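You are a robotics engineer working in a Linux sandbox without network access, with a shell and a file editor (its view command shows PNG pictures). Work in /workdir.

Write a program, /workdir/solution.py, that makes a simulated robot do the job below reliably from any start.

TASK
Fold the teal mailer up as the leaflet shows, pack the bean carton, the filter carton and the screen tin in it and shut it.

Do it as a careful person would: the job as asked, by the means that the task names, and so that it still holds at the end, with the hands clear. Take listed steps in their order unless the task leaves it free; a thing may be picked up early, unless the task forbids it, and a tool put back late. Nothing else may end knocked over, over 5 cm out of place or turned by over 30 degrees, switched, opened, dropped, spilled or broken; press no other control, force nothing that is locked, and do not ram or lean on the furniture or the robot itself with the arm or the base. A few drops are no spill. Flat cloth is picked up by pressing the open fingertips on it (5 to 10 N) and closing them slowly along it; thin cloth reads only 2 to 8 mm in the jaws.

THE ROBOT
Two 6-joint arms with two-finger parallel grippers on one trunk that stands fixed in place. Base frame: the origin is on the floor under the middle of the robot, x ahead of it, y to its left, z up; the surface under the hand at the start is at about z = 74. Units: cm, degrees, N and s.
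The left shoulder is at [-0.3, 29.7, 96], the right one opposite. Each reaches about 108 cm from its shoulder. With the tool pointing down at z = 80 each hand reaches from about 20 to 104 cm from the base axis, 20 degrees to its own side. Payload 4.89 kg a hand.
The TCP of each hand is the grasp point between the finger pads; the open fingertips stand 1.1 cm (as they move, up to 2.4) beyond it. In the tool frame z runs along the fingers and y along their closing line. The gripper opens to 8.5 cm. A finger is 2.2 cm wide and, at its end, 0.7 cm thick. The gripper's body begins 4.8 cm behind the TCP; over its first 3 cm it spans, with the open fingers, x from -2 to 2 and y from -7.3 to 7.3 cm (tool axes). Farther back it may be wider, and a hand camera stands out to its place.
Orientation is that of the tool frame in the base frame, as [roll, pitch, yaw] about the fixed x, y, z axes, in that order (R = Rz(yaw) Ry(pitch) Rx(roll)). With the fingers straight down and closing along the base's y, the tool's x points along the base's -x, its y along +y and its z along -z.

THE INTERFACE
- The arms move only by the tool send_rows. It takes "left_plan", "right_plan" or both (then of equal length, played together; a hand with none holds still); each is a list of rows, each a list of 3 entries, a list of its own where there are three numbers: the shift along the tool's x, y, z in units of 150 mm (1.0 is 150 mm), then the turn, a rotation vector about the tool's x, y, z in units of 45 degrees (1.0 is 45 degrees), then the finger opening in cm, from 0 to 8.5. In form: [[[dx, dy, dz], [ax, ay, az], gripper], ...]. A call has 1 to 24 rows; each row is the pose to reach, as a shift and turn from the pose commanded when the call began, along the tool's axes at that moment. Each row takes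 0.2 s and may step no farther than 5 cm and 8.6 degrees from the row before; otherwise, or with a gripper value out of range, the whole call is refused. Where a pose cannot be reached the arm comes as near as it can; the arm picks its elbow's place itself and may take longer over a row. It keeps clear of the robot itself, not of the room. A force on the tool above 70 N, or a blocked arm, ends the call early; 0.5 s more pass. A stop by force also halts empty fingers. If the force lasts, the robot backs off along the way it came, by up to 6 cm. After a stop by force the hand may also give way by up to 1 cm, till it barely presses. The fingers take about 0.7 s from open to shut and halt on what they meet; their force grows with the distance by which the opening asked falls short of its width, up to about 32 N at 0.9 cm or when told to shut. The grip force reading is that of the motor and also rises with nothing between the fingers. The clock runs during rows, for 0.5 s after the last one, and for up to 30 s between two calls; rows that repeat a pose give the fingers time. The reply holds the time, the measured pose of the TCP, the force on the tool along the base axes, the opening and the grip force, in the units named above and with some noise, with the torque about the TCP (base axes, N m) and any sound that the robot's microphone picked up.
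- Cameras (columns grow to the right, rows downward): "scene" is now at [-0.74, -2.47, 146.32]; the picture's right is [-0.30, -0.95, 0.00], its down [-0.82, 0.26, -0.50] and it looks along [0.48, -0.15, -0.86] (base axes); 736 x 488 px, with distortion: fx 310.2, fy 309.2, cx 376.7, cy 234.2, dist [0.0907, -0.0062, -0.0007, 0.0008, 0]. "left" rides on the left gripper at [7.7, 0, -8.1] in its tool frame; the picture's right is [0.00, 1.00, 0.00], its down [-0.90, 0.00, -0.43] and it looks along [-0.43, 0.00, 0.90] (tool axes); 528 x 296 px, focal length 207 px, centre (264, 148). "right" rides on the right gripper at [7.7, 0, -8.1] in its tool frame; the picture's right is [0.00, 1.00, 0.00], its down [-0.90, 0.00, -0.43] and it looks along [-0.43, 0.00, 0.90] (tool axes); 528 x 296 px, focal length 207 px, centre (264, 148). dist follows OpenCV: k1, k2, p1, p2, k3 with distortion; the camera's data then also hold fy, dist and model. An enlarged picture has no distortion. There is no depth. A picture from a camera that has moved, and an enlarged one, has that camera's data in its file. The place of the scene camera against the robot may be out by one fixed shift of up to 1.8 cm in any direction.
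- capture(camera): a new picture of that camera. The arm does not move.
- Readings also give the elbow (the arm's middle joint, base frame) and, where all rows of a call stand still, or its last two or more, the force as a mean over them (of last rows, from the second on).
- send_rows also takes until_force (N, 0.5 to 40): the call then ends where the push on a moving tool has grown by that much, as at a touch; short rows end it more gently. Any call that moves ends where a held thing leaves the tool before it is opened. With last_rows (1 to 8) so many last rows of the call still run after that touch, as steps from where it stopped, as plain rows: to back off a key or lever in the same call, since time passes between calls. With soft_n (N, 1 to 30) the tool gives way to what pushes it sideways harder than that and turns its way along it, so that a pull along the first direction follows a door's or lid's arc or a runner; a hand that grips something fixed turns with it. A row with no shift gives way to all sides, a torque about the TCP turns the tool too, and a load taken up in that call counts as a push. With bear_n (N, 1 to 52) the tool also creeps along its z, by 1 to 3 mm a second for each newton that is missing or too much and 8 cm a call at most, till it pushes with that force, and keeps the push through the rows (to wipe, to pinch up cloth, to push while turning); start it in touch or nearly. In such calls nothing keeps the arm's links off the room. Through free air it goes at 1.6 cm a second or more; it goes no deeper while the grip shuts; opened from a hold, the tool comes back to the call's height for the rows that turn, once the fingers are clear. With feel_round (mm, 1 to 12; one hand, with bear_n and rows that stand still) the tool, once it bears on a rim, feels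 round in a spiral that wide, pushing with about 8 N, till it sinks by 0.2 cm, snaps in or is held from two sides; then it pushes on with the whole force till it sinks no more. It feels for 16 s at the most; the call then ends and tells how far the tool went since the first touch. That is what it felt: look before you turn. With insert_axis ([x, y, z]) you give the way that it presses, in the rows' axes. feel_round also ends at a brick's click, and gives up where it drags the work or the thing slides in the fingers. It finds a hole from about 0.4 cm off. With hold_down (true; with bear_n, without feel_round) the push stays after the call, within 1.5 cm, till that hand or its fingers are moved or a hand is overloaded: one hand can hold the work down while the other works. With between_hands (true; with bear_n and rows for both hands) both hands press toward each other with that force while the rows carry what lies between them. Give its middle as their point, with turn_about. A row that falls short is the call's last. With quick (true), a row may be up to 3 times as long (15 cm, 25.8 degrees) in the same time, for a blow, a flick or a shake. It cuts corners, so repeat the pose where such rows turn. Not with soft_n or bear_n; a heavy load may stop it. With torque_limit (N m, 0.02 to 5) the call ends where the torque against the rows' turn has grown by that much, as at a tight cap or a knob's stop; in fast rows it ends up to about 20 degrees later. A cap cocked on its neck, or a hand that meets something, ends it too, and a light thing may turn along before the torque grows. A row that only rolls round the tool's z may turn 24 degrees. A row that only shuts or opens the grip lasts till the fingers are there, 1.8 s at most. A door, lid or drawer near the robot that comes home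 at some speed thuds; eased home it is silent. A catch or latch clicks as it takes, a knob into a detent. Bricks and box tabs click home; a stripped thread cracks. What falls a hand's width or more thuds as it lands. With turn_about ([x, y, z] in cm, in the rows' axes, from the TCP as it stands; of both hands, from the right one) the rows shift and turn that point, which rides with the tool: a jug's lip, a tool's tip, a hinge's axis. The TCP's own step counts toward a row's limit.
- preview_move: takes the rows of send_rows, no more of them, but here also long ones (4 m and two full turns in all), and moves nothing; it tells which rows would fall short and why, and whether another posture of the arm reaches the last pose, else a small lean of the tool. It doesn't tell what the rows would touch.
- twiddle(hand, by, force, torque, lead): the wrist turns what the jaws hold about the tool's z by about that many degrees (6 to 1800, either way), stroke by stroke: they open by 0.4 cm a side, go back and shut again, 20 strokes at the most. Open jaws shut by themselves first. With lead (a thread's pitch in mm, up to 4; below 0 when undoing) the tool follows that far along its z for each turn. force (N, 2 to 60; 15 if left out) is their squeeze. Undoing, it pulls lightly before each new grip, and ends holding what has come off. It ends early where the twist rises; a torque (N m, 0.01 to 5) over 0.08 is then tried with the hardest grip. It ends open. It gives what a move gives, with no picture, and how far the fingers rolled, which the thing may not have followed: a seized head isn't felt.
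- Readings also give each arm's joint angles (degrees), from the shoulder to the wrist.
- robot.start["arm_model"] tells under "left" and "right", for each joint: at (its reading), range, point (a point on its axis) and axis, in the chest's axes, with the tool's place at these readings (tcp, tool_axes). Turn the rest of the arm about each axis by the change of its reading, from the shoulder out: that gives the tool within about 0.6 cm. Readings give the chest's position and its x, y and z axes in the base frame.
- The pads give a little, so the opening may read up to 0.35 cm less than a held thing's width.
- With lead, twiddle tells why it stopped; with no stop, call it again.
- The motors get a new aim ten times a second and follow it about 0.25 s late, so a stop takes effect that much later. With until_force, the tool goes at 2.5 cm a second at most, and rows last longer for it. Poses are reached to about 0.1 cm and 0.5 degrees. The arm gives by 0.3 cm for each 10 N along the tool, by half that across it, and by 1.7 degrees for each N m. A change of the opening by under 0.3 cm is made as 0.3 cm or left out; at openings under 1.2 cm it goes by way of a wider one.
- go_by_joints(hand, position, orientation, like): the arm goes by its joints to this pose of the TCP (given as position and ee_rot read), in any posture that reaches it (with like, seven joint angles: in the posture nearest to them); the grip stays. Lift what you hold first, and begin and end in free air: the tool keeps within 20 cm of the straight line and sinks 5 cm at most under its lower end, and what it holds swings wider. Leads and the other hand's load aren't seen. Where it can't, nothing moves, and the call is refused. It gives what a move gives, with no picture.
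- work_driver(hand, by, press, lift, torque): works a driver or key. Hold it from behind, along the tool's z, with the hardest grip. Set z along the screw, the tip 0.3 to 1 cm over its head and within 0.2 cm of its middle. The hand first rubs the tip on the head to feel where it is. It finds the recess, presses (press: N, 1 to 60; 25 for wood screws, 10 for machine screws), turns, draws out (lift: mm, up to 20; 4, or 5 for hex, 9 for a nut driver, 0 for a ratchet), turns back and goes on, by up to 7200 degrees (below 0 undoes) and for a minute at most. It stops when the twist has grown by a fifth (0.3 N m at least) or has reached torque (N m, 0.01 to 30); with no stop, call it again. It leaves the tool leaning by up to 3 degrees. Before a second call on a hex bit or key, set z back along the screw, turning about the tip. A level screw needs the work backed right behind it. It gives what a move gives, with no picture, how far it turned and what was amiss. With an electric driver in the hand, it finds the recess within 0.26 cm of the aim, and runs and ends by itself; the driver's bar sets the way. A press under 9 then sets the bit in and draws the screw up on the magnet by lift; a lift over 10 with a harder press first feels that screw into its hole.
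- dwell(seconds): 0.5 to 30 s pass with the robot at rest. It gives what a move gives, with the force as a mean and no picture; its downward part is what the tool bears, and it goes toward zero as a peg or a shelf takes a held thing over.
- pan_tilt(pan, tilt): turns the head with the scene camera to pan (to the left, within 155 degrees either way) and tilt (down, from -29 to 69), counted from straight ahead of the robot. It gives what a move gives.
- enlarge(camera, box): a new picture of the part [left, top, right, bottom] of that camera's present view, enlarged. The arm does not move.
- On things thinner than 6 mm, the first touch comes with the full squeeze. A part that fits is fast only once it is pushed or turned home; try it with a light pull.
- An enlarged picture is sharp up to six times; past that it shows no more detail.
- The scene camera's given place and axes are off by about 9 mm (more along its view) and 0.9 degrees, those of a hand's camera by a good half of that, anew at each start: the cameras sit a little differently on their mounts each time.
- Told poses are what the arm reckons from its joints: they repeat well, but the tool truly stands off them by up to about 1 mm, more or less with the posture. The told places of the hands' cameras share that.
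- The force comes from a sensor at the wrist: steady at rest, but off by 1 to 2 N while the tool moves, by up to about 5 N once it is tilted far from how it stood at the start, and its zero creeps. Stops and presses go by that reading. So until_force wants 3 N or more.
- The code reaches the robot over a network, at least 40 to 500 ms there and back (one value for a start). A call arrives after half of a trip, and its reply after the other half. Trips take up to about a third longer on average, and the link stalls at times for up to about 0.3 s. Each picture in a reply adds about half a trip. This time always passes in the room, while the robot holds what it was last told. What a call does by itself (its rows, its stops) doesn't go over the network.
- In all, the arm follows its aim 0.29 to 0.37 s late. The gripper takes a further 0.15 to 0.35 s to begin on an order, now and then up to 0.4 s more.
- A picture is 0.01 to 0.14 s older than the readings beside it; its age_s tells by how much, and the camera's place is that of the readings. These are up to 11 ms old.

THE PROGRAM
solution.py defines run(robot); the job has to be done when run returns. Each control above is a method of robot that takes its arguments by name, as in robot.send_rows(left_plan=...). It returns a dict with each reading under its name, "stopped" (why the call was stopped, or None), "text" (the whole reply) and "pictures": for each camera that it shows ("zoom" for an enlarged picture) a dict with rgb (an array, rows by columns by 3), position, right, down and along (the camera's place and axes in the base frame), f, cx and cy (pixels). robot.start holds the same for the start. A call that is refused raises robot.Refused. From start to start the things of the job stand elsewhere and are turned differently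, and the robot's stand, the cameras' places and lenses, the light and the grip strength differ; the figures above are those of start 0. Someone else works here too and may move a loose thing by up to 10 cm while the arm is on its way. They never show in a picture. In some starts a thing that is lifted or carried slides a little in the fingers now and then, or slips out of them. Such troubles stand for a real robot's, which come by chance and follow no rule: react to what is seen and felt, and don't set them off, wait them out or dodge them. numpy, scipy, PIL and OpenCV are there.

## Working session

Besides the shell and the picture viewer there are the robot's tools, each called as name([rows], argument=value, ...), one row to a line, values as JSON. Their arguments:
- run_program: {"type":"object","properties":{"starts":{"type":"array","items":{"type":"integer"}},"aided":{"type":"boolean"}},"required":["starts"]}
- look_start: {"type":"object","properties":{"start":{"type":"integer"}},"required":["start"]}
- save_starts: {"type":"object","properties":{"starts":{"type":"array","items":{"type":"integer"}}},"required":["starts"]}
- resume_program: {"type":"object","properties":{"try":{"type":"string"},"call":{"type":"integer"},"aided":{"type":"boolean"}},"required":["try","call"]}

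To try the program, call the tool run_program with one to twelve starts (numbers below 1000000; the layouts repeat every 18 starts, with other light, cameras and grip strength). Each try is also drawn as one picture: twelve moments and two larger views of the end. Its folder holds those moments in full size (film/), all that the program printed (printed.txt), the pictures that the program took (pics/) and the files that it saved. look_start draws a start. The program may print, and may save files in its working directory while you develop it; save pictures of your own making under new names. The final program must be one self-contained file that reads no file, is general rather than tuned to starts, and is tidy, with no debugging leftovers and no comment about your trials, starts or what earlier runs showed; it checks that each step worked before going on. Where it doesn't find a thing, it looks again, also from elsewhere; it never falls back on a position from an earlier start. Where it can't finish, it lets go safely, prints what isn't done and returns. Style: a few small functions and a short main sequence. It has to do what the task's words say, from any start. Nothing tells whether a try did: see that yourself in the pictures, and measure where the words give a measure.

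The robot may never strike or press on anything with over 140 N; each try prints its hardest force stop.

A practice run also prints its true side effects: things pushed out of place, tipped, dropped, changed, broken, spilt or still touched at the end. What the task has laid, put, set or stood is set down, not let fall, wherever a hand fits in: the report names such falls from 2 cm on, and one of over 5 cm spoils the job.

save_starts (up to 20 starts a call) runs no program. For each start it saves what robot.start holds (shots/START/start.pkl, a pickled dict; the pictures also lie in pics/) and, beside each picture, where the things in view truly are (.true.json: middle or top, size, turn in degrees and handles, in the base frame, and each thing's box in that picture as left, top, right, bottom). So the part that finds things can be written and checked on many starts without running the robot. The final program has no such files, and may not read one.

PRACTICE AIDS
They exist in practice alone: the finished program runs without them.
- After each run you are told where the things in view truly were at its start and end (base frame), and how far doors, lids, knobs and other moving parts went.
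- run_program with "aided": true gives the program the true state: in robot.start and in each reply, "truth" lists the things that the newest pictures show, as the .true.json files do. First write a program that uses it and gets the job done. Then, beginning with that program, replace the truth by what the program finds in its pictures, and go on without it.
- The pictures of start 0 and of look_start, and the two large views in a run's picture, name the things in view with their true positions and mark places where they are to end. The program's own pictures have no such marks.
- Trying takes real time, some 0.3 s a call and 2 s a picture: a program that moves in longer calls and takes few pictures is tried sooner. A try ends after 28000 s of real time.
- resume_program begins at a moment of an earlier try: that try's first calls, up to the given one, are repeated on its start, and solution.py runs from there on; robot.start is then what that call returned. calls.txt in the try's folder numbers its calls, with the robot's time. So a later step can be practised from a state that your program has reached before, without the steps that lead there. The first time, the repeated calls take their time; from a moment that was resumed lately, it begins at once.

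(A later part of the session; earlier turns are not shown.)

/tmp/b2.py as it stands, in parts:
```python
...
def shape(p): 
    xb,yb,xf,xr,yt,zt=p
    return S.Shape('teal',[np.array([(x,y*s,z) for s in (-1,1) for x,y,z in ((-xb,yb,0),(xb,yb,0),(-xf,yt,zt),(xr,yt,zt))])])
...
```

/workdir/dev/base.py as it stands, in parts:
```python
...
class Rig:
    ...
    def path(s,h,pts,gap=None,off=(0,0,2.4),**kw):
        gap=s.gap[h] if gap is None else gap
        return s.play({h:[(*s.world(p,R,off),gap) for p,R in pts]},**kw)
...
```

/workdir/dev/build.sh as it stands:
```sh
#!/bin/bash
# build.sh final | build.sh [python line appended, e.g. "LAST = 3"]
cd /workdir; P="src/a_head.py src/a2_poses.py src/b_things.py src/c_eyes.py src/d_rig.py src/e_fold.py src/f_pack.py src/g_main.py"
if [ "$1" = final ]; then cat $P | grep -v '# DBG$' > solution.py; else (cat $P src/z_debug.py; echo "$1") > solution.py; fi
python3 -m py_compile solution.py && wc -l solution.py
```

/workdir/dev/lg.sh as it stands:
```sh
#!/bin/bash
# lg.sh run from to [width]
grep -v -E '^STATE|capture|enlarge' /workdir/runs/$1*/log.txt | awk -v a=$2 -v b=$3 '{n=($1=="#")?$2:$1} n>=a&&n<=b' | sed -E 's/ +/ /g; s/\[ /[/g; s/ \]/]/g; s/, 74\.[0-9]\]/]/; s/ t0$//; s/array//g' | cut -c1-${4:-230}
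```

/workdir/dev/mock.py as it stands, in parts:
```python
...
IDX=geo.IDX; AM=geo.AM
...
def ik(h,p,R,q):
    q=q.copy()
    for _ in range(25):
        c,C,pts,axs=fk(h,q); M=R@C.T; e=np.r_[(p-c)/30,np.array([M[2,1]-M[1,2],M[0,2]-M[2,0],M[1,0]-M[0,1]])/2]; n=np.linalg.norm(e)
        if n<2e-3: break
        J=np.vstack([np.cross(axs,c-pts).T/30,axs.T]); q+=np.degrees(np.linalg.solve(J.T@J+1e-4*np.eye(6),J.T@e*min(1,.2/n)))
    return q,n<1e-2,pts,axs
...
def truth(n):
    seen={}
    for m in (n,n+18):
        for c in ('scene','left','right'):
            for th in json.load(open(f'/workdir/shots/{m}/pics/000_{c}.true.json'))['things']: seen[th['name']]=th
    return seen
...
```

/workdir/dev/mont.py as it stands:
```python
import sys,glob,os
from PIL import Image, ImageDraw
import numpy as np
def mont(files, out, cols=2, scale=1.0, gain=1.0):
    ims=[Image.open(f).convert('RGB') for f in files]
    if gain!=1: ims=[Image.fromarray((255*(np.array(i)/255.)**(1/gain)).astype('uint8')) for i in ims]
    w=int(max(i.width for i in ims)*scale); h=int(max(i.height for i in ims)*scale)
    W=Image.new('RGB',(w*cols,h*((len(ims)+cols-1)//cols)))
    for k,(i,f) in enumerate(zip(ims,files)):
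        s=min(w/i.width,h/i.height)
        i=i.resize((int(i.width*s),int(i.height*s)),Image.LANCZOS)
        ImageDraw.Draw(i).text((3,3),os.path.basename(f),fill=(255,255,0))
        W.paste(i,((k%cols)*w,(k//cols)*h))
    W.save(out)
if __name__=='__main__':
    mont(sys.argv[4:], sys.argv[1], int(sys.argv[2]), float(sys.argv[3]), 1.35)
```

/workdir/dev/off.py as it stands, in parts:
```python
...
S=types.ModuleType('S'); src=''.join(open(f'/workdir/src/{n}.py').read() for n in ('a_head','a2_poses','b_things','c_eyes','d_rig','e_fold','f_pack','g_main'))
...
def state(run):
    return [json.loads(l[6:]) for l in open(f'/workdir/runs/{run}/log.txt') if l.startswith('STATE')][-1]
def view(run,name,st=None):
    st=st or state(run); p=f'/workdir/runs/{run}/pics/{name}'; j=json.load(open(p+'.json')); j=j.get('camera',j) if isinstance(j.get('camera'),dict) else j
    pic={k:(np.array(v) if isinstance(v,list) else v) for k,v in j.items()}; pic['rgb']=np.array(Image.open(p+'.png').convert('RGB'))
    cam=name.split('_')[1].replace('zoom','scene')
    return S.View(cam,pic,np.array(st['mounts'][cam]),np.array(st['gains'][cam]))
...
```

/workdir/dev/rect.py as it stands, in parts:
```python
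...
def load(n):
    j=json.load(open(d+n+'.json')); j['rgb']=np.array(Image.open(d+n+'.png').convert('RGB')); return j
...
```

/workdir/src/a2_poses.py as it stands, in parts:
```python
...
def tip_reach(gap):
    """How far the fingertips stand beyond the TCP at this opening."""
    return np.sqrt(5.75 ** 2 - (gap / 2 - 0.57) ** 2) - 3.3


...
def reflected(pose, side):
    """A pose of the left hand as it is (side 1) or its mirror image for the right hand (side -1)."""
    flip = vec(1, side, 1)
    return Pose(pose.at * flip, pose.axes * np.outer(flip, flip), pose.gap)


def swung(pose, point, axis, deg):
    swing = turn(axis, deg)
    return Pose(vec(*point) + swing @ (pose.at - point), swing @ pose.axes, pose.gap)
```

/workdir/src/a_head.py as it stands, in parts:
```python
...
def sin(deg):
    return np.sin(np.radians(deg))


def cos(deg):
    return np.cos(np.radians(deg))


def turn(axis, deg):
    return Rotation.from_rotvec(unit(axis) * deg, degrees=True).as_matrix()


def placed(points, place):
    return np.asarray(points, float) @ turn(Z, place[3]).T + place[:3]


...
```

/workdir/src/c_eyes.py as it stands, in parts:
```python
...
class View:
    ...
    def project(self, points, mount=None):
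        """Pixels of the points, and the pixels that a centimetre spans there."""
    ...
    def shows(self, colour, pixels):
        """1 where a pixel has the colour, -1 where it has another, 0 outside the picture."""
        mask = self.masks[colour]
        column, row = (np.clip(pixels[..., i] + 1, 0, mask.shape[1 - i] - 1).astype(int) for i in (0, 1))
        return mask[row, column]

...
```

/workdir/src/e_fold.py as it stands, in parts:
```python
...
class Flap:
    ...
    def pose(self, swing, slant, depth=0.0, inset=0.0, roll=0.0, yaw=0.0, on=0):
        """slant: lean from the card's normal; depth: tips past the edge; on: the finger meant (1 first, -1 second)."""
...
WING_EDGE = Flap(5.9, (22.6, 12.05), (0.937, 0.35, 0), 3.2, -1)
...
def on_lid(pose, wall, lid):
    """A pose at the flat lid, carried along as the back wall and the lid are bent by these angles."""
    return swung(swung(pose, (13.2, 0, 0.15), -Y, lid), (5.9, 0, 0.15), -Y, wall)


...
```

View /workdir/runs/042_start9/film.png

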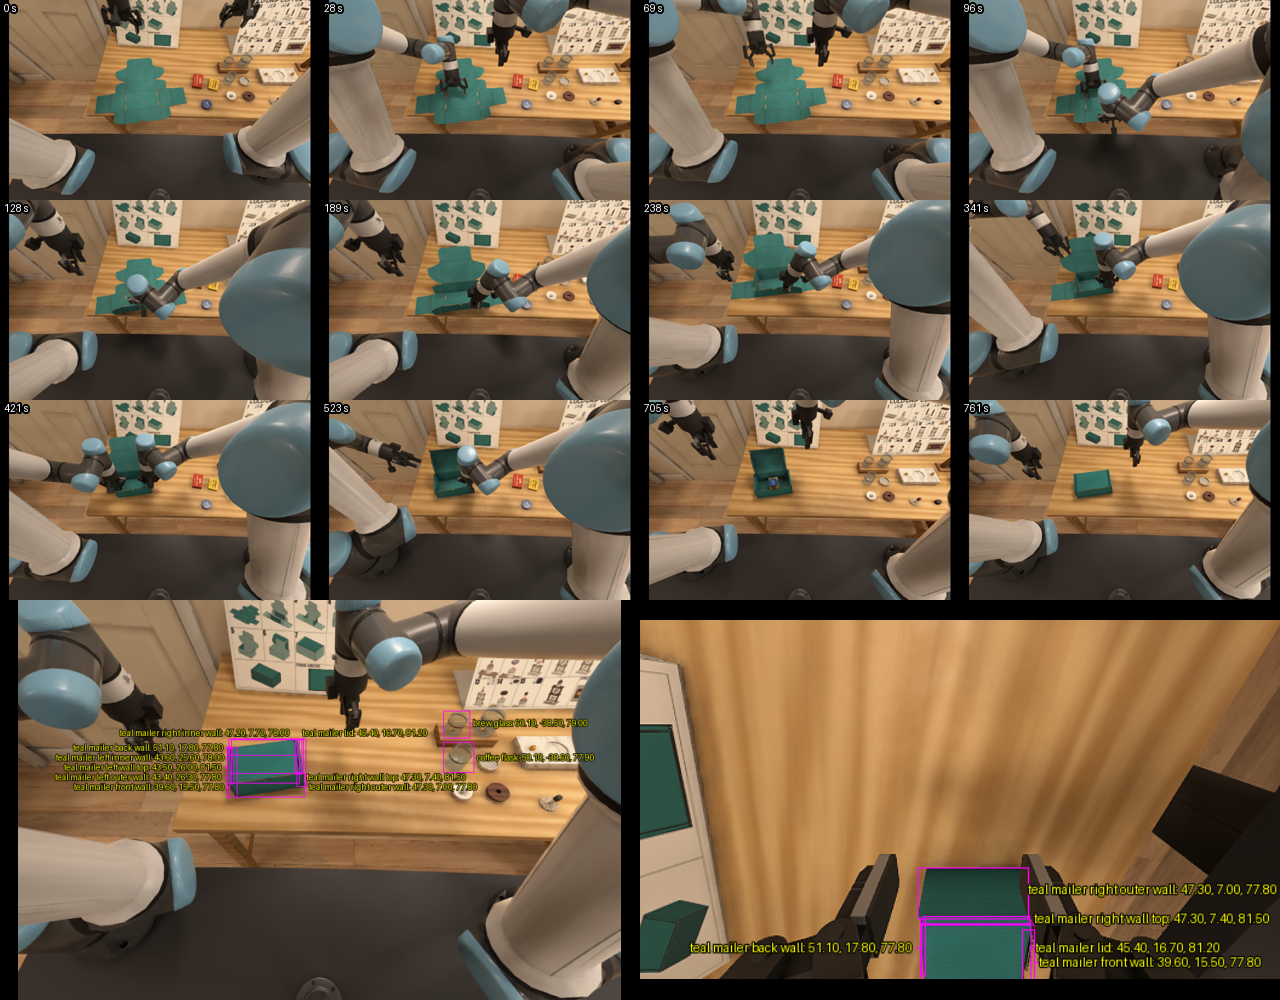

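```bash
cd /workdir; dev/lg.sh 041_start9 255 333 130 | grep -E '^#|pack|pick' | cut -c1-150; ls runs/041_start9/pics | grep png | tail -62 | tr '\n' ' '; cat dev/off.py
```

```text
# 255 == pack bean carton | fw=90 lbe=90 lfe=90 liw=98 llw=97 low=90 lwt=82 rbe=90 rlw=95 row=90 rwt=81 @[45.4, 16.6] 11
256 t577 pack:842 l [1.99 18.93 28.06] F[-0.5 0.3 0.] g6.04 r [2.02 -19.08 28.08] F[-0.8 -0.1 -1.3] g6.01 | lbe=90 liw=98 llw=97 l
# 259 mailer [45.66 16.75 73.72 11.38] seen 119 each [(([0. , 0.01, 0.01]), 45), (([0.09, -0.19, 1.63]), 52), (([-0.11, 0.1 , -1.4
# 262 bean carton [50.27 -20.84 73.72 -10.64] seen 61 true [50.0, -21.1] 169.0 t0 | lbe=90 lfe=90 liw=98 llw=97 low=90 lwt=82 l=-3
263 t587 pick_up:814 r [-2.77 -37.73 9.55] F[-1.1 -0.1 -0.7] g6.88 | lbe=90 liw=98 llw=97 low=90 lwt=82 l=-31 tf=70 @[45.4, 16.6] 
# 265 bean carton [50.24 -20.87 73.72 -10.83] seen 65 true [50.0, -21.1] 169.0 t0 | lbe=90 liw=98 llw=97 low=90 lwt=82 l=-31 tf=70
266 t590 pick_up:820 r [-2.84 -37.67 2.96] F[-0.9 -0. -0.6] g6.88 | liw=98 llw=97 low=90 lwt=82 l=-31 tf=70 @[45.4, 16.6] 11
267 t592 pick_up:821 r [-2.81 -37.69 0.54] F[-1.2 -0.3 -0.6] g6.88 | liw=98 llw=97 low=90 lwt=82 l=-31 tf=70 @[45.4, 16.6] 11
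268 t594 pick_up:822 r [-2.82 -37.7 0.24] F[-1.7 -0.3 1.3] g5.43 | liw=98 llw=97 low=90 lwt=82 l=-31 tf=70 @[45.4, 16.6] 11
269 t595 pick_up:822 r [-2.82 -37.7 0.24] F[-1.3 -0.4 1.6] g5.43 | liw=98 llw=97 low=90 lwt=82 l=-31 tf=70 @[45.4, 16.6] 11
270 t597 pack:846 r [-2.85 -37.69 9.62] F[-1.5 0. -1.6] g5.4 | lbe=90 liw=98 llw=97 low=90 lwt=82 l=-31 tf=70 @[45.4, 16.6] 11
271 t600 pack:847 r [-3.96 0.04 9.73] F[-1.9 -0.1 -1.6] g5.4 | bw=90 fw=90 lfe=90 liw=98 low=90 lwt=82 l=-31 rfe=90 riw=98 row=90 
# 272 in hand [0.04 0.2 -0.17] 0.5 seen 29 true [41.5, 15.9, 84.5] -169.0 t0 | bw=90 fw=90 lfe=90 liw=98 low=90 lwt=82 l=-31 rfe=9
273 t602 pack:849 r [0.64 0.04 8.86] F[-1.7 -0.5 -1.1] g5.4 | bw=90 fw=90 lbe=90 liw=98 llw=97 low=90 lwt=82 l=-31 riw=98 rlw=95 r
274 t607 pack:850 r [0.67 0.07 0.55] F[-1.3 -0.4 0.4] g5.43 TOUCH | bw=90 fw=90 lbe=90 lfe=90 liw=98 low=90 lwt=82 rbe=90 rfe=90 r
275 t609 pack:853 r [0.67 0.07 0.86] F[-1.3 -0.2 -1.] g6.72 | bw=90 fw=90 lbe=90 lfe=90 liw=98 low=90 lwt=82 rbe=90 rfe=90 riw=98 
276 t610 pack:853 r [0.67 0.07 0.86] F[-1.3 -0. -1.] g6.72 | bw=90 fw=90 lbe=90 lfe=90 liw=98 low=90 lwt=82 rbe=90 rfe=90 riw=98 r
277 t612 pack:854 r [-3.95 -0. 10.09] F[-1.1 -0.1 -0.9] g6.72 | bw=90 fw=90 lfe=90 liw=98 low=90 lwt=82 l=-31 rfe=90 riw=98 row=90
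# 279 bean carton [47.3 17.39 74.02 12.04] seen 31 true [46.1, 16.9, 75.2] -169.0 t0 | bw=90 fw=90 lfe=90 liw=98 low=90 lwt=82 l=-
280 t616 pack:857 r [-4.02 -16.06 13.69] F[-1. -0.1 -0.8] g8.52 | bw=90 fw=90 llw=97 l=-31 rbe=90 rfe=90 riw=98 rlw=95 row=90 rwt=
# 280 == pack filter carton | bw=90 fw=90 llw=97 l=-31 rbe=90 rfe=90 riw=98 rlw=95 row=90 rwt=81 tf=70 @[45.4, 16.6] 11
281 t619 pack:842 l [2.04 19.03 28.08] F[-0.2 0.2 0.5] g6.04 r [2. -19.06 28.02] F[-1.8 0.2 -0.9] g6.04 | liw=98 llw=97 low=90 lwt
# 284 mailer [45.68 16.79 73.72 11.4] seen 130 each [(([-0.02, -0.03, 0.03]), 47), (([0.07, -0.28, 2.]), 48), (([-0.08, 0.11, -1.7
# 287 filter carton [47.97 -30.01 73.73 -16.56] seen 56 true [47.6, -30.1] 164.0 t0 | lbe=90 lfe=90 liw=98 llw=97 low=90 lwt=82 l=
288 t629 pick_up:814 r [-6.94 -46.42 9.72] F[-1.4 0.2 -1.1] g6.64 | llw=97 lwt=82 l=-31 tf=70 @[45.4, 16.6] 11
# 290 filter carton [47.9 -29.94 73.73 -16.5] seen 58 true [47.6, -30.1] 164.0 t0 | llw=97 lwt=82 l=-31 tf=70 @[45.4, 16.6, 74.1] 
291 t632 pick_up:820 r [-7.04 -46.32 3.13] F[-1.1 -0.1 -1.] g6.64 | llw=97 lwt=82 l=-31 tf=70 @[45.4, 16.6] 11
292 t634 pick_up:821 r [-7.05 -46.27 0.7] F[-1.3 -0.3 -0.7] g6.64 | llw=97 lwt=82 l=-31 tf=70 @[45.4, 16.6] 11
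293 t636 pick_up:822 r [-7.05 -46.27 0.38] F[-1.6 -0.3 -0.5] g5.2 | llw=97 lwt=82 l=-31 tf=70 @[45.4, 16.6] 11
294 t637 pick_up:822 r [-7.05 -46.27 0.38] F[-1.5 -0.1 -0.2] g5.2 | llw=97 lwt=82 l=-31 tf=70 @[45.4, 16.6] 11
295 t639 pack:846 r [-7.04 -46.3 9.86] F[-1.3 -0.3 -1.4] g5.2 | llw=97 lwt=82 l=-31 tf=70 @[45.4, 16.6] 11
296 t642 pack:847 r [-4.18 -0.02 9.73] F[-1.1 0. -1.1] g5.2 | bw=90 fw=90 lfe=90 liw=98 low=90 lwt=82 l=-31 rfe=90 riw=98 row=90 r
# 297 in hand [-0.2 0.14 -0.16] 0.5 seen 23 true [41.4, 15.9, 84.2] -168.0 t0 | bw=90 fw=90 lfe=90 liw=98 low=90 lwt=82 l=-31 rfe=
298 t645 pack:849 r [0.71 -0.09 8.86] F[-1.2 -0.1 -0.9] g5.2 | bw=90 fw=90 lbe=90 liw=98 llw=97 lwt=82 l=-31 rbe=90 riw=98 rlw=95 
299 t649 pack:850 r [0.64 -0.03 2.55] F[-0.8 -0. 0.8] g5.2 TOUCH | bw=90 fw=90 lbe=90 lfe=90 liw=98 low=90 lwt=82 rbe=90 riw=98 ro
300 t650 pack:853 r [0.63 -0.03 2.81] F[-1.1 0. -0.3] g6.4 | bw=90 fw=90 lbe=90 lfe=90 liw=98 low=90 lwt=82 rbe=90 riw=98 row=90 r
301 t652 pack:853 r [0.63 -0.03 2.82] F[-1. -0.2 -0.2] g6.4 | bw=90 fw=90 lbe=90 lfe=90 liw=98 low=90 lwt=82 rbe=90 riw=98 row=90 
302 t654 pack:854 r [-3.94 -0.08 10.02] F[-0.9 -0.6 -0.7] g6.4 | bw=90 fw=90 lfe=90 liw=98 low=90 lwt=82 l=-31 rfe=90 riw=98 row=9
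# 304 filter carton [46.78 17.21 75.92 13.24] seen 34 true [46.1, 16.8, 77.0] -168.0 t0 | bw=90 fw=90 lfe=90 liw=98 low=90 lwt=82 
305 t657 pack:857 r [-4.04 -16.07 13.69] F[-1.3 -0.3 -1.] g8.48 | bw=90 fw=90 llw=97 l=-31 rbe=90 rfe=90 riw=98 rlw=95 row=90 rwt=
# 305 == pack screen tin | bw=90 fw=90 llw=97 l=-31 rbe=90 rfe=90 riw=98 rlw=95 row=90 rwt=81 tf=70 @[45.4, 16.6] 11
306 t661 pack:842 l [2.02 18.98 27.98] F[0.3 -0.3 -0.2] g6.04 r [2. -19.07 28.01] F[-1.4 -0.3 -1.] g6.01 | lbe=90 liw=98 llw=97 lo
# 309 mailer [45.67 16.82 73.72 11.53] seen 122 each [(([0. , -0.05, -0.09]), 45), (([0.07, -0.35, 1.69]), 44), (([-0.1 , 0.09, -1
# 312 screen tin [34.85 -24.31 73.72 -11.15] seen 18 true [34.4, -24.4] -154.0 t0 | lbe=90 lfe=90 liw=98 llw=97 low=90 lwt=82 l=-3
313 t671 pick_up:814 r [-18.8 -38.11 9.61] F[-0.8 0.1 -0.5] g6.99 | lbe=90 lfe=90 liw=98 llw=97 low=90 lwt=82 l=-31 tf=70 @[45.4, 
# 315 screen tin [34.64 -24.12 73.72 1.44] seen 42 true [34.4, -24.4] -154.0 t0 | lbe=90 lfe=90 liw=98 llw=97 low=90 lwt=82 l=-31 
316 t674 pick_up:820 r [-18.92 -37.9 3.02] F[-1.5 -0.3 -0.7] g6.99 | lbe=90 lfe=90 liw=98 llw=97 low=90 lwt=82 l=-31 tf=70 @[45.4,
317 t676 pick_up:821 r [-18.96 -37.92 0.59] F[-1.1 -0.2 -0.9] g6.99 | lbe=90 lfe=90 liw=98 llw=97 low=90 lwt=82 l=-31 tf=70 @[45.4
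318 t678 pick_up:822 r [-18.95 -37.92 0.27] F[-1.3 -0.4 0.2] g5.56 | lbe=90 lfe=90 liw=98 llw=97 low=90 lwt=82 l=-31 tf=70 @[45.4,
319 t679 pick_up:822 r [-18.95 -37.92 0.27] F[-1.1 -0.4 0.1] g5.56 | lbe=90 lfe=90 liw=98 llw=97 low=90 lwt=82 l=-31 tf=70 @[45.4,
320 t681 pack:846 r [-18.96 -37.92 9.65] F[-1.2 0. -1.8] g5.56 | lbe=90 lfe=90 liw=98 llw=97 low=90 lwt=82 l=-31 tf=70 @[45.4, 16.
321 t684 pack:847 r [-3.94 0.04 9.72] F[-1.1 -0.6 -1.7] g5.56 | bw=90 fw=90 lfe=90 liw=98 low=90 lwt=82 l=-31 rfe=90 riw=98 row=90
# 322 in hand [0.65 0.21 -1.41] 0.2 seen 11 true [41.5, 16.0, 84.3] -154.0 t0 | bw=90 fw=90 lfe=90 liw=98 low=90 lwt=82 l=-31 rfe=
323 t686 pack:849 r [0.01 -0.02 8.82] F[-1.3 -0. -0.9] g5.56 | bw=90 fw=90 liw=98 llw=97 low=90 lwt=82 l=-31 riw=98 rlw=95 row=90 
324 t690 pack:850 r [0.03 0.01 4.16] F[-1.1 -0.4 0.5] g5.56 TOUCH | bw=90 fw=90 lbe=90 lfe=90 liw=98 low=90 lwt=82 rbe=90 riw=98 r
325 t692 pack:853 r [0.02 0.01 4.46] F[-1.6 -0.4 -0.9] g6.8 | bw=90 fw=90 lbe=90 lfe=90 liw=98 low=90 lwt=82 rbe=90 riw=98 row=90 
326 t693 pack:853 r [0.02 0.01 4.46] F[-1.4 -0.4 -0.8] g6.8 | bw=90 fw=90 lbe=90 lfe=90 liw=98 low=90 lwt=82 rbe=90 riw=98 row=90 
327 t695 pack:854 r [-4.02 -0.01 10.08] F[-1.7 -0.2 -0.8] g6.8 | bw=90 fw=90 lfe=90 liw=98 low=90 lwt=82 l=-31 rfe=90 riw=98 row=9
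# 329 screen tin [45.76 17.16 77.62 28.75] seen 14 true [45.4, 16.8, 78.7] -154.0 t0 | bw=90 fw=90 lfe=90 liw=98 low=90 lwt=82 l=-
330 t698 pack:857 r [-4.01 -16.01 13.64] F[-1.3 0.2 -0.9] g8.52 | bw=90 fw=90 llw=97 l=-31 rbe=90 rfe=90 riw=98 rlw=95 row=90 rwt=
# 330 MISSED the screen tin is not on the stack | bw=90 fw=90 llw=97 l=-31 rbe=90 rfe=90 riw=98 rlw=95 row=90 rwt=81 tf=70 @[45.4,
# 333 == pack screen tin | liw=98 llw=97 low=90 lwt=82 l=-31 rbe=90 riw=98 rlw=95 row=90 rwt=81 tf=70 @[45.4, 16.6] 11
150_right.png 154_zoom.png 155_left.png 156_right.png 204_zoom.png 205_left.png 206_right.png 241_zoom.png 242_left.png 243_right.png 259_zoom.png 260_left.png 261_right.png 280_zoom.png 281_left.png 282_right.png 300_zoom.png 301_left.png 302_right.png 305_zoom.png 306_right.png 308_zoom.png 309_right.png 316_right.png 322_zoom.png 323_right.png 327_zoom.png 328_left.png 329_right.png 331_zoom.png 332_right.png 334_zoom.png 335_right.png 342_right.png 349_zoom.png 350_right.png 353_zoom.png 354_left.png 355_right.png 357_zoom.png 358_right.png 360_zoom.png 361_right.png 369_right.png 375_zoom.png 376_right.png 382_zoom.png 383_left.png 384_right.png 386_zoom.png 387_right.png 389_zoom.png 390_right.png 392_zoom.png 393_right.png 399_zoom.png 400_left.png 401_right.png 403_zoom.png 404_right.png 406_zoom.png 407_right.png import sys,json,glob,re,importlib,numpy as np,cv2
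sys.path.insert(0,'/workdir')
from PIL import Image, ImageDraw
import types
S=types.ModuleType('S'); src=''.join(open(f'/workdir/src/{n}.py').read() for n in ('a_head','a2_poses','b_things','c_eyes','d_rig','e_fold','f_pack','g_main'))
exec('\n'.join(l for l in src.split('\n') if not l.endswith('# DBG')),S.__dict__)
np.set_printoptions(precision=2,suppress=True,linewidth=220)
def state(run):
    return [json.loads(l[6:]) for l in open(f'/workdir/runs/{run}/log.txt') if l.startswith('STATE')][-1]
def view(run,name,st=None):
    st=st or state(run); p=f'/workdir/runs/{run}/pics/{name}'; j=json.load(open(p+'.json')); j=j.get('camera',j) if isinstance(j.get('camera'),dict) else j
    pic={k:(np.array(v) if isinstance(v,list) else v) for k,v in j.items()}; pic['rgb']=np.array(Image.open(p+'.png').convert('RGB'))
    cam=name.split('_')[1].replace('zoom','scene')
    return S.View(cam,pic,np.array(st['mounts'][cam]),np.array(st['gains'][cam]))
def overlay(v,shape,place,k=3,within=0.9):
    rgb=v.picture['rgb'].astype(float); m=v.masks[shape.colour][1:-1,1:-1]>0
    im=(255*(rgb/255)**0.7); im[m]=im[m]*0.75+np.array([0,0,64]); im=Image.fromarray(im.astype('uint8')).resize((rgb.shape[1]*k,rgb.shape[0]*k),Image.NEAREST); d=ImageDraw.Draw(im)
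    pts,_=v.outline(shape,place,0.3); px=v.project(S.placed(pts,place))[0]
    for x,y in (px+.5)*k: d.point((x,y),fill=(255,0,0)); d.point((x+1,y),fill=(255,0,0))
    for x,y in (v.edges(shape,place,within)[1]+.5)*k: d.ellipse((x-1.5,y-1.5,x+1.5,y+1.5),fill=(255,255,0))
    lo,hi=px.min(0)*k-40,px.max(0)*k+40
    return im.crop((*lo,*hi))
def side_by_side(ims,out,h=520):
    ims=[i.resize((int(i.width*h/i.height),h)) for i in ims]; W=Image.new('RGB',(sum(i.width for i in ims),h)); x=0
    for i in ims: W.paste(i,(x,0)); x+=i.width
    W.save(out)
```

```bash
cd /workdir; P=runs/041_start9/pics; python3 dev/mont.py /tmp/m.png 3 0.9 $P/316_right.png $P/323_right.png $P/342_right.png $P/350_right.png $P/369_right.png $P/376_right.png $P/361_right.png $P/358_right.png $P/384_right.png
```

```text
(no output)
```

View /tmp/m.png

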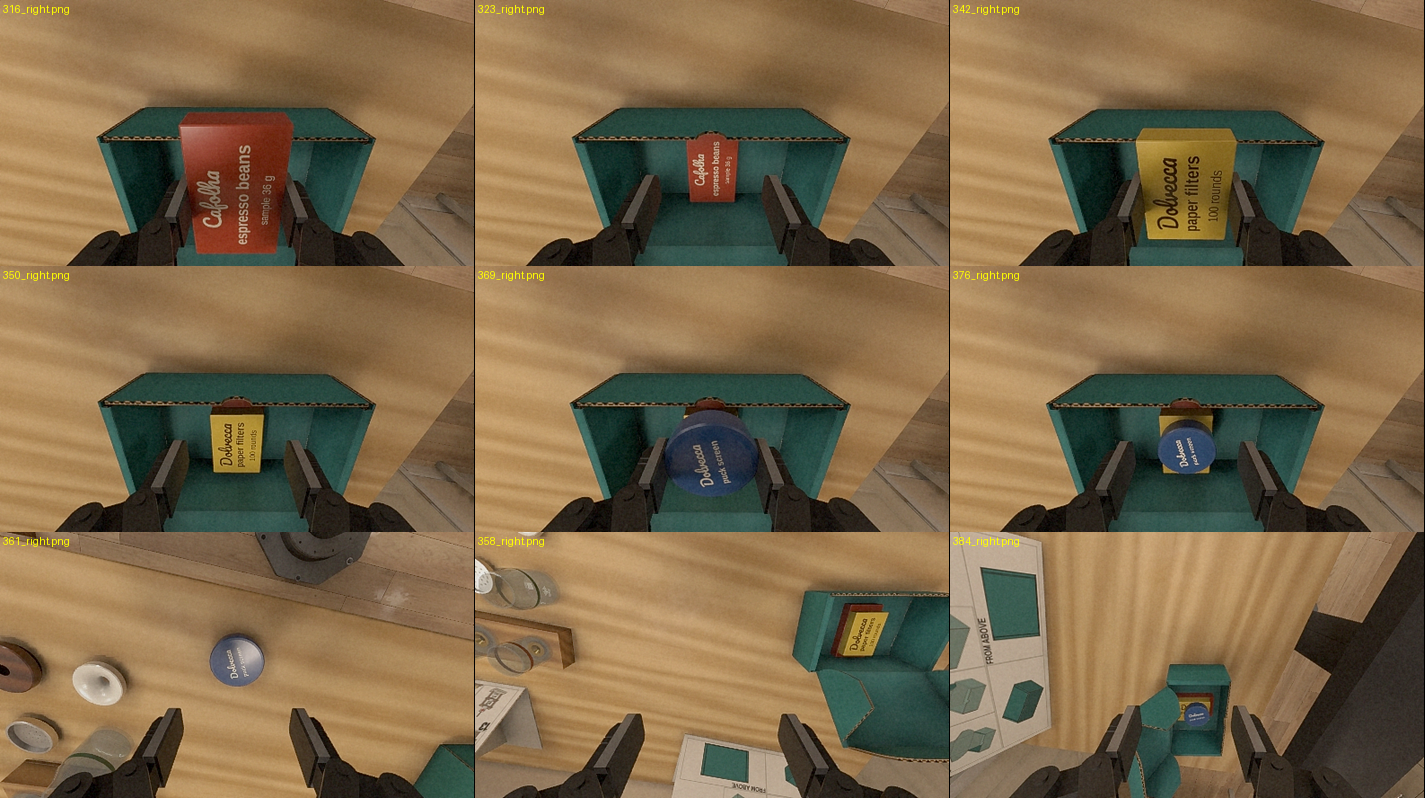

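```bash
cd /workdir; dev/build.sh final; tail -12 dev/mock.py; cat > /tmp/rel.py <<'E'
import sys; sys.path.insert(0,'/workdir/dev')
from mock import *
for n in range(18):
    t=truth(n); m=t['teal mailer']; c=np.array(m['centre'][:2]); a=np.radians(m['yaw']+90); R=np.array([[np.cos(a),np.sin(a)],[-np.sin(a),np.cos(a)]])
    f=np.array(t['coffee flask']['centre'][:2]) if 'coffee flask' in t else None
    print(n,c,round(m['yaw']+90),*[f"{k[0]}{R@(np.array(t[k]['centre'][:2])-c)}{(t[k]['yaw']+90)%180-90:.0f}" for k in('bean carton','filter carton','screen tin')], 'flask d',[round(float(np.linalg.norm(f-t[k]['centre'][:2])),1) for k in('bean carton','filter carton','screen tin')] if f is not None else None)
E
python3 /tmp/rel.py; python3 dev/mock.py 2>&1 | cut -c1-260
```

```text
960 solution.py
        return (m.place if shape is S.BLANK and m.calls<3 else place).copy(),999
    S.refine=refine; S.search=lambda v,sh,g,*a:g; V.axes=np.eye(3)
    S.run(m); return m
if __name__=='__main__':
    from multiprocessing import Pool
    def one(n):
        m=play(n); return n,m.place,m.rig.place,m.time,m.calls,m.bad
    res=Pool(2).map(one,[int(a) for a in sys.argv[1:]] or range(18)); tab={}
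    for n,p,q,t,c,bad in res:
        for k,v in bad.items(): tab.setdefault(k,[]).append(f'{n}({v:.1f})' if 'IK' not in k[1] and 'sing' not in k[1] else str(n))
    print('time',[round(r[3]) for r in res],'calls',res[0][4])
    for k,v in sorted(tab.items(),key=lambda kv:int(kv[0][0].split('>')[0].split(':')[1])): print(*k,':',*v)
0 [36.6  3.5] -21 b[  8.2 -33.2]89 f[ 15.9 -25.8]27 s[ 29.9 -25.8]59 flask d [18.3, 17.5, 16.0]
1 [45.8 -4.3] 17 b[-14.3 -26.5]44 f[  5.3 -32.2]-43 s[ 15.5 -23.6]66 flask d [18.1, 11.4, 24.6]
2 [34.7 18.6] 15 b[ -6.6 -41.9]-3 f[  9.8 -37.6]84 s[ -4.1 -34.3]76 flask d [11.6, 20.4, 18.8]
3 [53.8 15.4] 21 b[-16.9 -26.3]57 f[  0.9 -33.6]60 s[ 13.1 -21.1]-78 flask d [18.5, 14.6, 32.0]
4 [34.3 27.3] -25 b[ 22.8 -33.4]-8 f[ 33.5 -14.3]89 s[ 23.  -22.1]50 flask d None
5 [56.6  9.1] 26 b[-22.  -15.4]15 f[-16.7 -28.7]81 s[  7.1 -35.5]-76 flask d [29.3, 15.7, 26.4]
6 [45.7 12.1] -13 b[  1.  -37.8]36 f[ 16.7 -22.7]-25 s[ 15.8 -41.2]41 flask d [22.1, 30.6, 12.1]
7 [38.2 20.2] 7 b[ -1.5 -34.5]86 f[  9.3 -32.2]-54 s[ 15.1 -17.6]-23 flask d [10.3, 14.4, 30.0]
8 [44.  18.3] 4 b[ -3.2 -38.3]83 f[ 27.8 -25. ]-59 s[ 15.  -32.3]45 flask d [17.8, 34.3, 21.6]
9 [37.  11.6] 8 b[  8.3 -34.2]-11 f[  4.7 -42.8]-16 s[ -7.6 -35.3]26 flask d [17.5, 8.9, 21.2]
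10 [45.3  8.1] 18 b[-15.5 -27.6]-86 f[ 16.4 -33.8]-48 s[ -8.8 -39.7]67 flask d [26.2, 29.5, 12.7]
11 [53.9 26.1] 12 b[ -8.8 -40.5]-9 f[-13.3 -24.8]-81 s[ 11.9 -24.8]17 flask d [14.8, 31.1, 34.6]
12 [52.1  4.2] 3 b[-14.3 -22.7]82 f[ 15.3 -33.7]15 s[  0.1 -34.1]-68 flask d [25.2, 17.1, 8.9]
13 [41.1 25.8] -16 b[ 24.5 -21.2]19 f[  5.2 -34.5]-56 s[ 19.3 -35.1]-34 flask d [28.7, 24.0, 15.3]
14 [45.3 11.8] 5 b[ 21.2 -41.1]-39 f[ 10.6 -29.2]18 s[  0.1 -32.6]-65 flask d [18.7, 22.4, 19.2]
15 [43.  11.9] -10 b[ -5.5 -36.8]-76 f[ 12.9 -25.5]10 s[-10.5 -23.4]-41 flask d [20.6, 23.9, 33.6]
16 [40.8 27.4] 3 b[  3.  -39.4]1 f[ 12.7 -30. ]87 s[ 16.1 -40.6]-34 flask d [16.8, 28.5, 21.4]
17 [42.7  2.4] 8 b[ -7.4 -31.9]48 f[ 12.6 -21. ]9 s[ 15.  -33.6]-39 flask d [16.9, 28.2, 19.1]
time [506, 502, 507, 503, 519, 503, 503, 505, 506, 504, 505, 504, 502, 503, 502, 503, 505, 502] calls 241
fold_front:579>get_under:529 r chest : 4(1.6)
fold_front:579>down_to_table:507 r chest : 4(1.6)
fold_front:579>down_to_table:508 r chest : 4(1.6)
fold_right_side:744>prop_lid:733 r IK : 11
fold_right_side:744>prop_lid:733 r table : 11(-0.6)
fold_right_side:744>prop_lid:733 r glass3 : 11(1.9)
fold_right_side:744>prop_lid:734 r IK : 11
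fold_right_side:744>prop_lid:734 r table : 11(-10.1)
fold_right_side:744>prop_lid:734 r j2 : 11(1.4)
fold_right_side:747>raise_strip:691 r item9 : 4(0.1)
pack:881>pick_up:858 r j2 : 0(2.6)
pack:881>pick_up:859 r j2 : 0(1.4)
pack:881>pick_up:860 r j2 : 0(1.4)
pack:881>pick_up:859 r glass6 : 0(2.1) 12(2.1) 14(2.2)
pack:881>pick_up:858 r glass2 : 1(1.8) 6(2.4) 9(0.6) 12(0.0)
pack:881>pick_up:859 r glass2 : 1(1.8) 6(2.4) 7(1.8) 9(0.6) 12(0.0)
pack:881>pick_up:860 r glass2 : 1(2.2) 7(1.8) 9(0.9) 12(0.0)
pack:881>pick_up:858 r glass6 : 12(2.1)
pack:881>pick_up:860 r glass6 : 12(2.3)
pack:881>pick_up:852 r glass2 : 12(2.4)
pack:883 r glass2 : 9(1.1) 12(0.5)
```

```bash
cd /workdir; cat > /tmp/reach.py <<'E'
import sys; sys.path.insert(0,'/workdir/dev')
from mock import *
exec(open('/workdir/dev/off.py').read())
place=np.array([53.9,26.1,74,10.])
st=pickle.load(open('/workdir/shots/11/start.pkl','rb')); q0=np.array(st['right_joint angles'])[IDX]
for slant in (25,15,5):
  for side_lean in (0,15,25,35):
    out=[]
    for wall,lid in ((64,-38),(89,-23)):
        p=S.on_lid(S.WING_EDGE.pose(0,wall+lid+slant,2.0),wall,lid)
        tip=p.at+p.axes[:,2]*S.tip_reach(3.2)
        p=S.reflected(S.swung(p,tip,-S.X,side_lean),-1)
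        at=S.placed(p.at,place); R=S.turn(S.Z,10)@p.axes
        q,ok,pts,axs=ik('right',at,R,q0)
        for _ in range(3): q,ok,pts,axs=ik('right',at,R,q)
        out.append((ok,round(q[2]), p.axes[:,2].round(2)))
    print(slant,side_lean,out)
E
python3 /tmp/reach.py
```

```text
25 0 [(np.False_, 6, array([-0.38,  0.27, -0.88])), (np.True_, 25, array([-0.4 ,  0.35, -0.85]))]
25 15 [(np.False_, 46, array([-0.38,  0.49, -0.78])), (np.True_, 39, array([-0.4 ,  0.56, -0.73]))]
25 25 [(np.False_, 8, array([-0.38,  0.62, -0.69])), (np.True_, 44, array([-0.4 ,  0.68, -0.62]))]
25 35 [(np.True_, 12, array([-0.38,  0.73, -0.57])), (np.True_, 47, array([-0.4 ,  0.77, -0.49]))]
15 0 [(np.False_, 39, array([-0.22,  0.23, -0.95])), (np.True_, 44, array([-0.23,  0.35, -0.91]))]
15 15 [(np.True_, 26, array([-0.22,  0.47, -0.86])), (np.True_, 54, array([-0.23,  0.57, -0.79]))]
15 25 [(np.True_, 35, array([-0.22,  0.61, -0.76])), (np.True_, 60, array([-0.23,  0.7 , -0.68]))]
15 35 [(np.True_, 40, array([-0.22,  0.73, -0.64])), (np.True_, 63, array([-0.23,  0.8 , -0.55]))]
5 0 [(np.True_, 27, array([-0.06,  0.18, -0.98])), (np.True_, 56, array([-0.06,  0.33, -0.94]))]
5 15 [(np.True_, 42, array([-0.06,  0.43, -0.9 ])), (np.True_, 66, array([-0.06,  0.56, -0.82]))]
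5 25 [(np.True_, 49, array([-0.06,  0.58, -0.81])), (np.True_, 70, array([-0.06,  0.7 , -0.71]))]
5 35 [(np.True_, 54, array([-0.06,  0.71, -0.7 ])), (np.True_, 74, array([-0.06,  0.81, -0.58]))]
```

```bash
cd /workdir; cat > /tmp/t.py <<'E'
exec(open('/workdir/dev/off.py').read())
st=state('041_start9'); place=np.array(st['place'])
H=[0.3,2.2,3.9]
for name in ('323_right','350_right','376_right'):
    v=view('041_start9',name); out=[]
    for it,h in zip(S.ITEMS,H):
        sp=np.array([(x,y,h+it.height) for x in np.arange(-4,5.6,.5) for y in np.arange(-8.5,8.6,.5)])
        seen=sp[v.shows(it.shape.colour,v.project(S.placed(sp,place))[0])>0]
        out.append((it.name[:4],len(seen)/4,np.median(seen,0)[:2] if len(seen) else None))
    print(name,out)
def lid(v,side):
    a=np.arange(-46,91,2); sp=np.array([(5.9-9.5*S.sin(q),-8.4*side,7.6+9.5*S.cos(q)) for q in a]); s=v.shows('teal',v.project(S.placed(sp,place))[0])
    return ''.join('.?#'[k+1] for k in s), a[np.argmax(s>0)]
for run,n in (('041_start9','383_left'),('041_start9','384_right'),('042_start9','385_left'),('042_start9','412_left'),('042_start9','413_right')):
    print(n,*lid(view(run,n,st),1 if 'left' in n else -1))
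E
python3 /tmp/t.py; P=runs/042_start9/pics;  python3 dev/mont.py /tmp/m.png 3 0.8 $P/385_left.png $P/412_left.png $P/411_zoom.png
```

```text
323_right [('bean', 45.5, array([1. , 0.5])), ('filt', 0.25, array([-4., -8.])), ('scre', 1.0, array([3.5 , 4.75]))]
350_right [('bean', 4.25, array([-3.,  0.])), ('filt', 46.5, array([1., 0.])), ('scre', 0.5, array([5.  , 8.25]))]
376_right [('bean', 2.5, array([-3.5,  0. ])), ('filt', 7.75, array([-2.5, -1. ])), ('scre', 27.25, array([0. , 0.5]))]
383_left ############..##############.....................................#### -46
384_right ############..###############....................................#### -46
385_left ...##########..##############....................................#### -40
412_left ????????????????????????????????????????????????????????????????????? -46
413_right ????????????????????????????????????????????????????????????????????? -46
```

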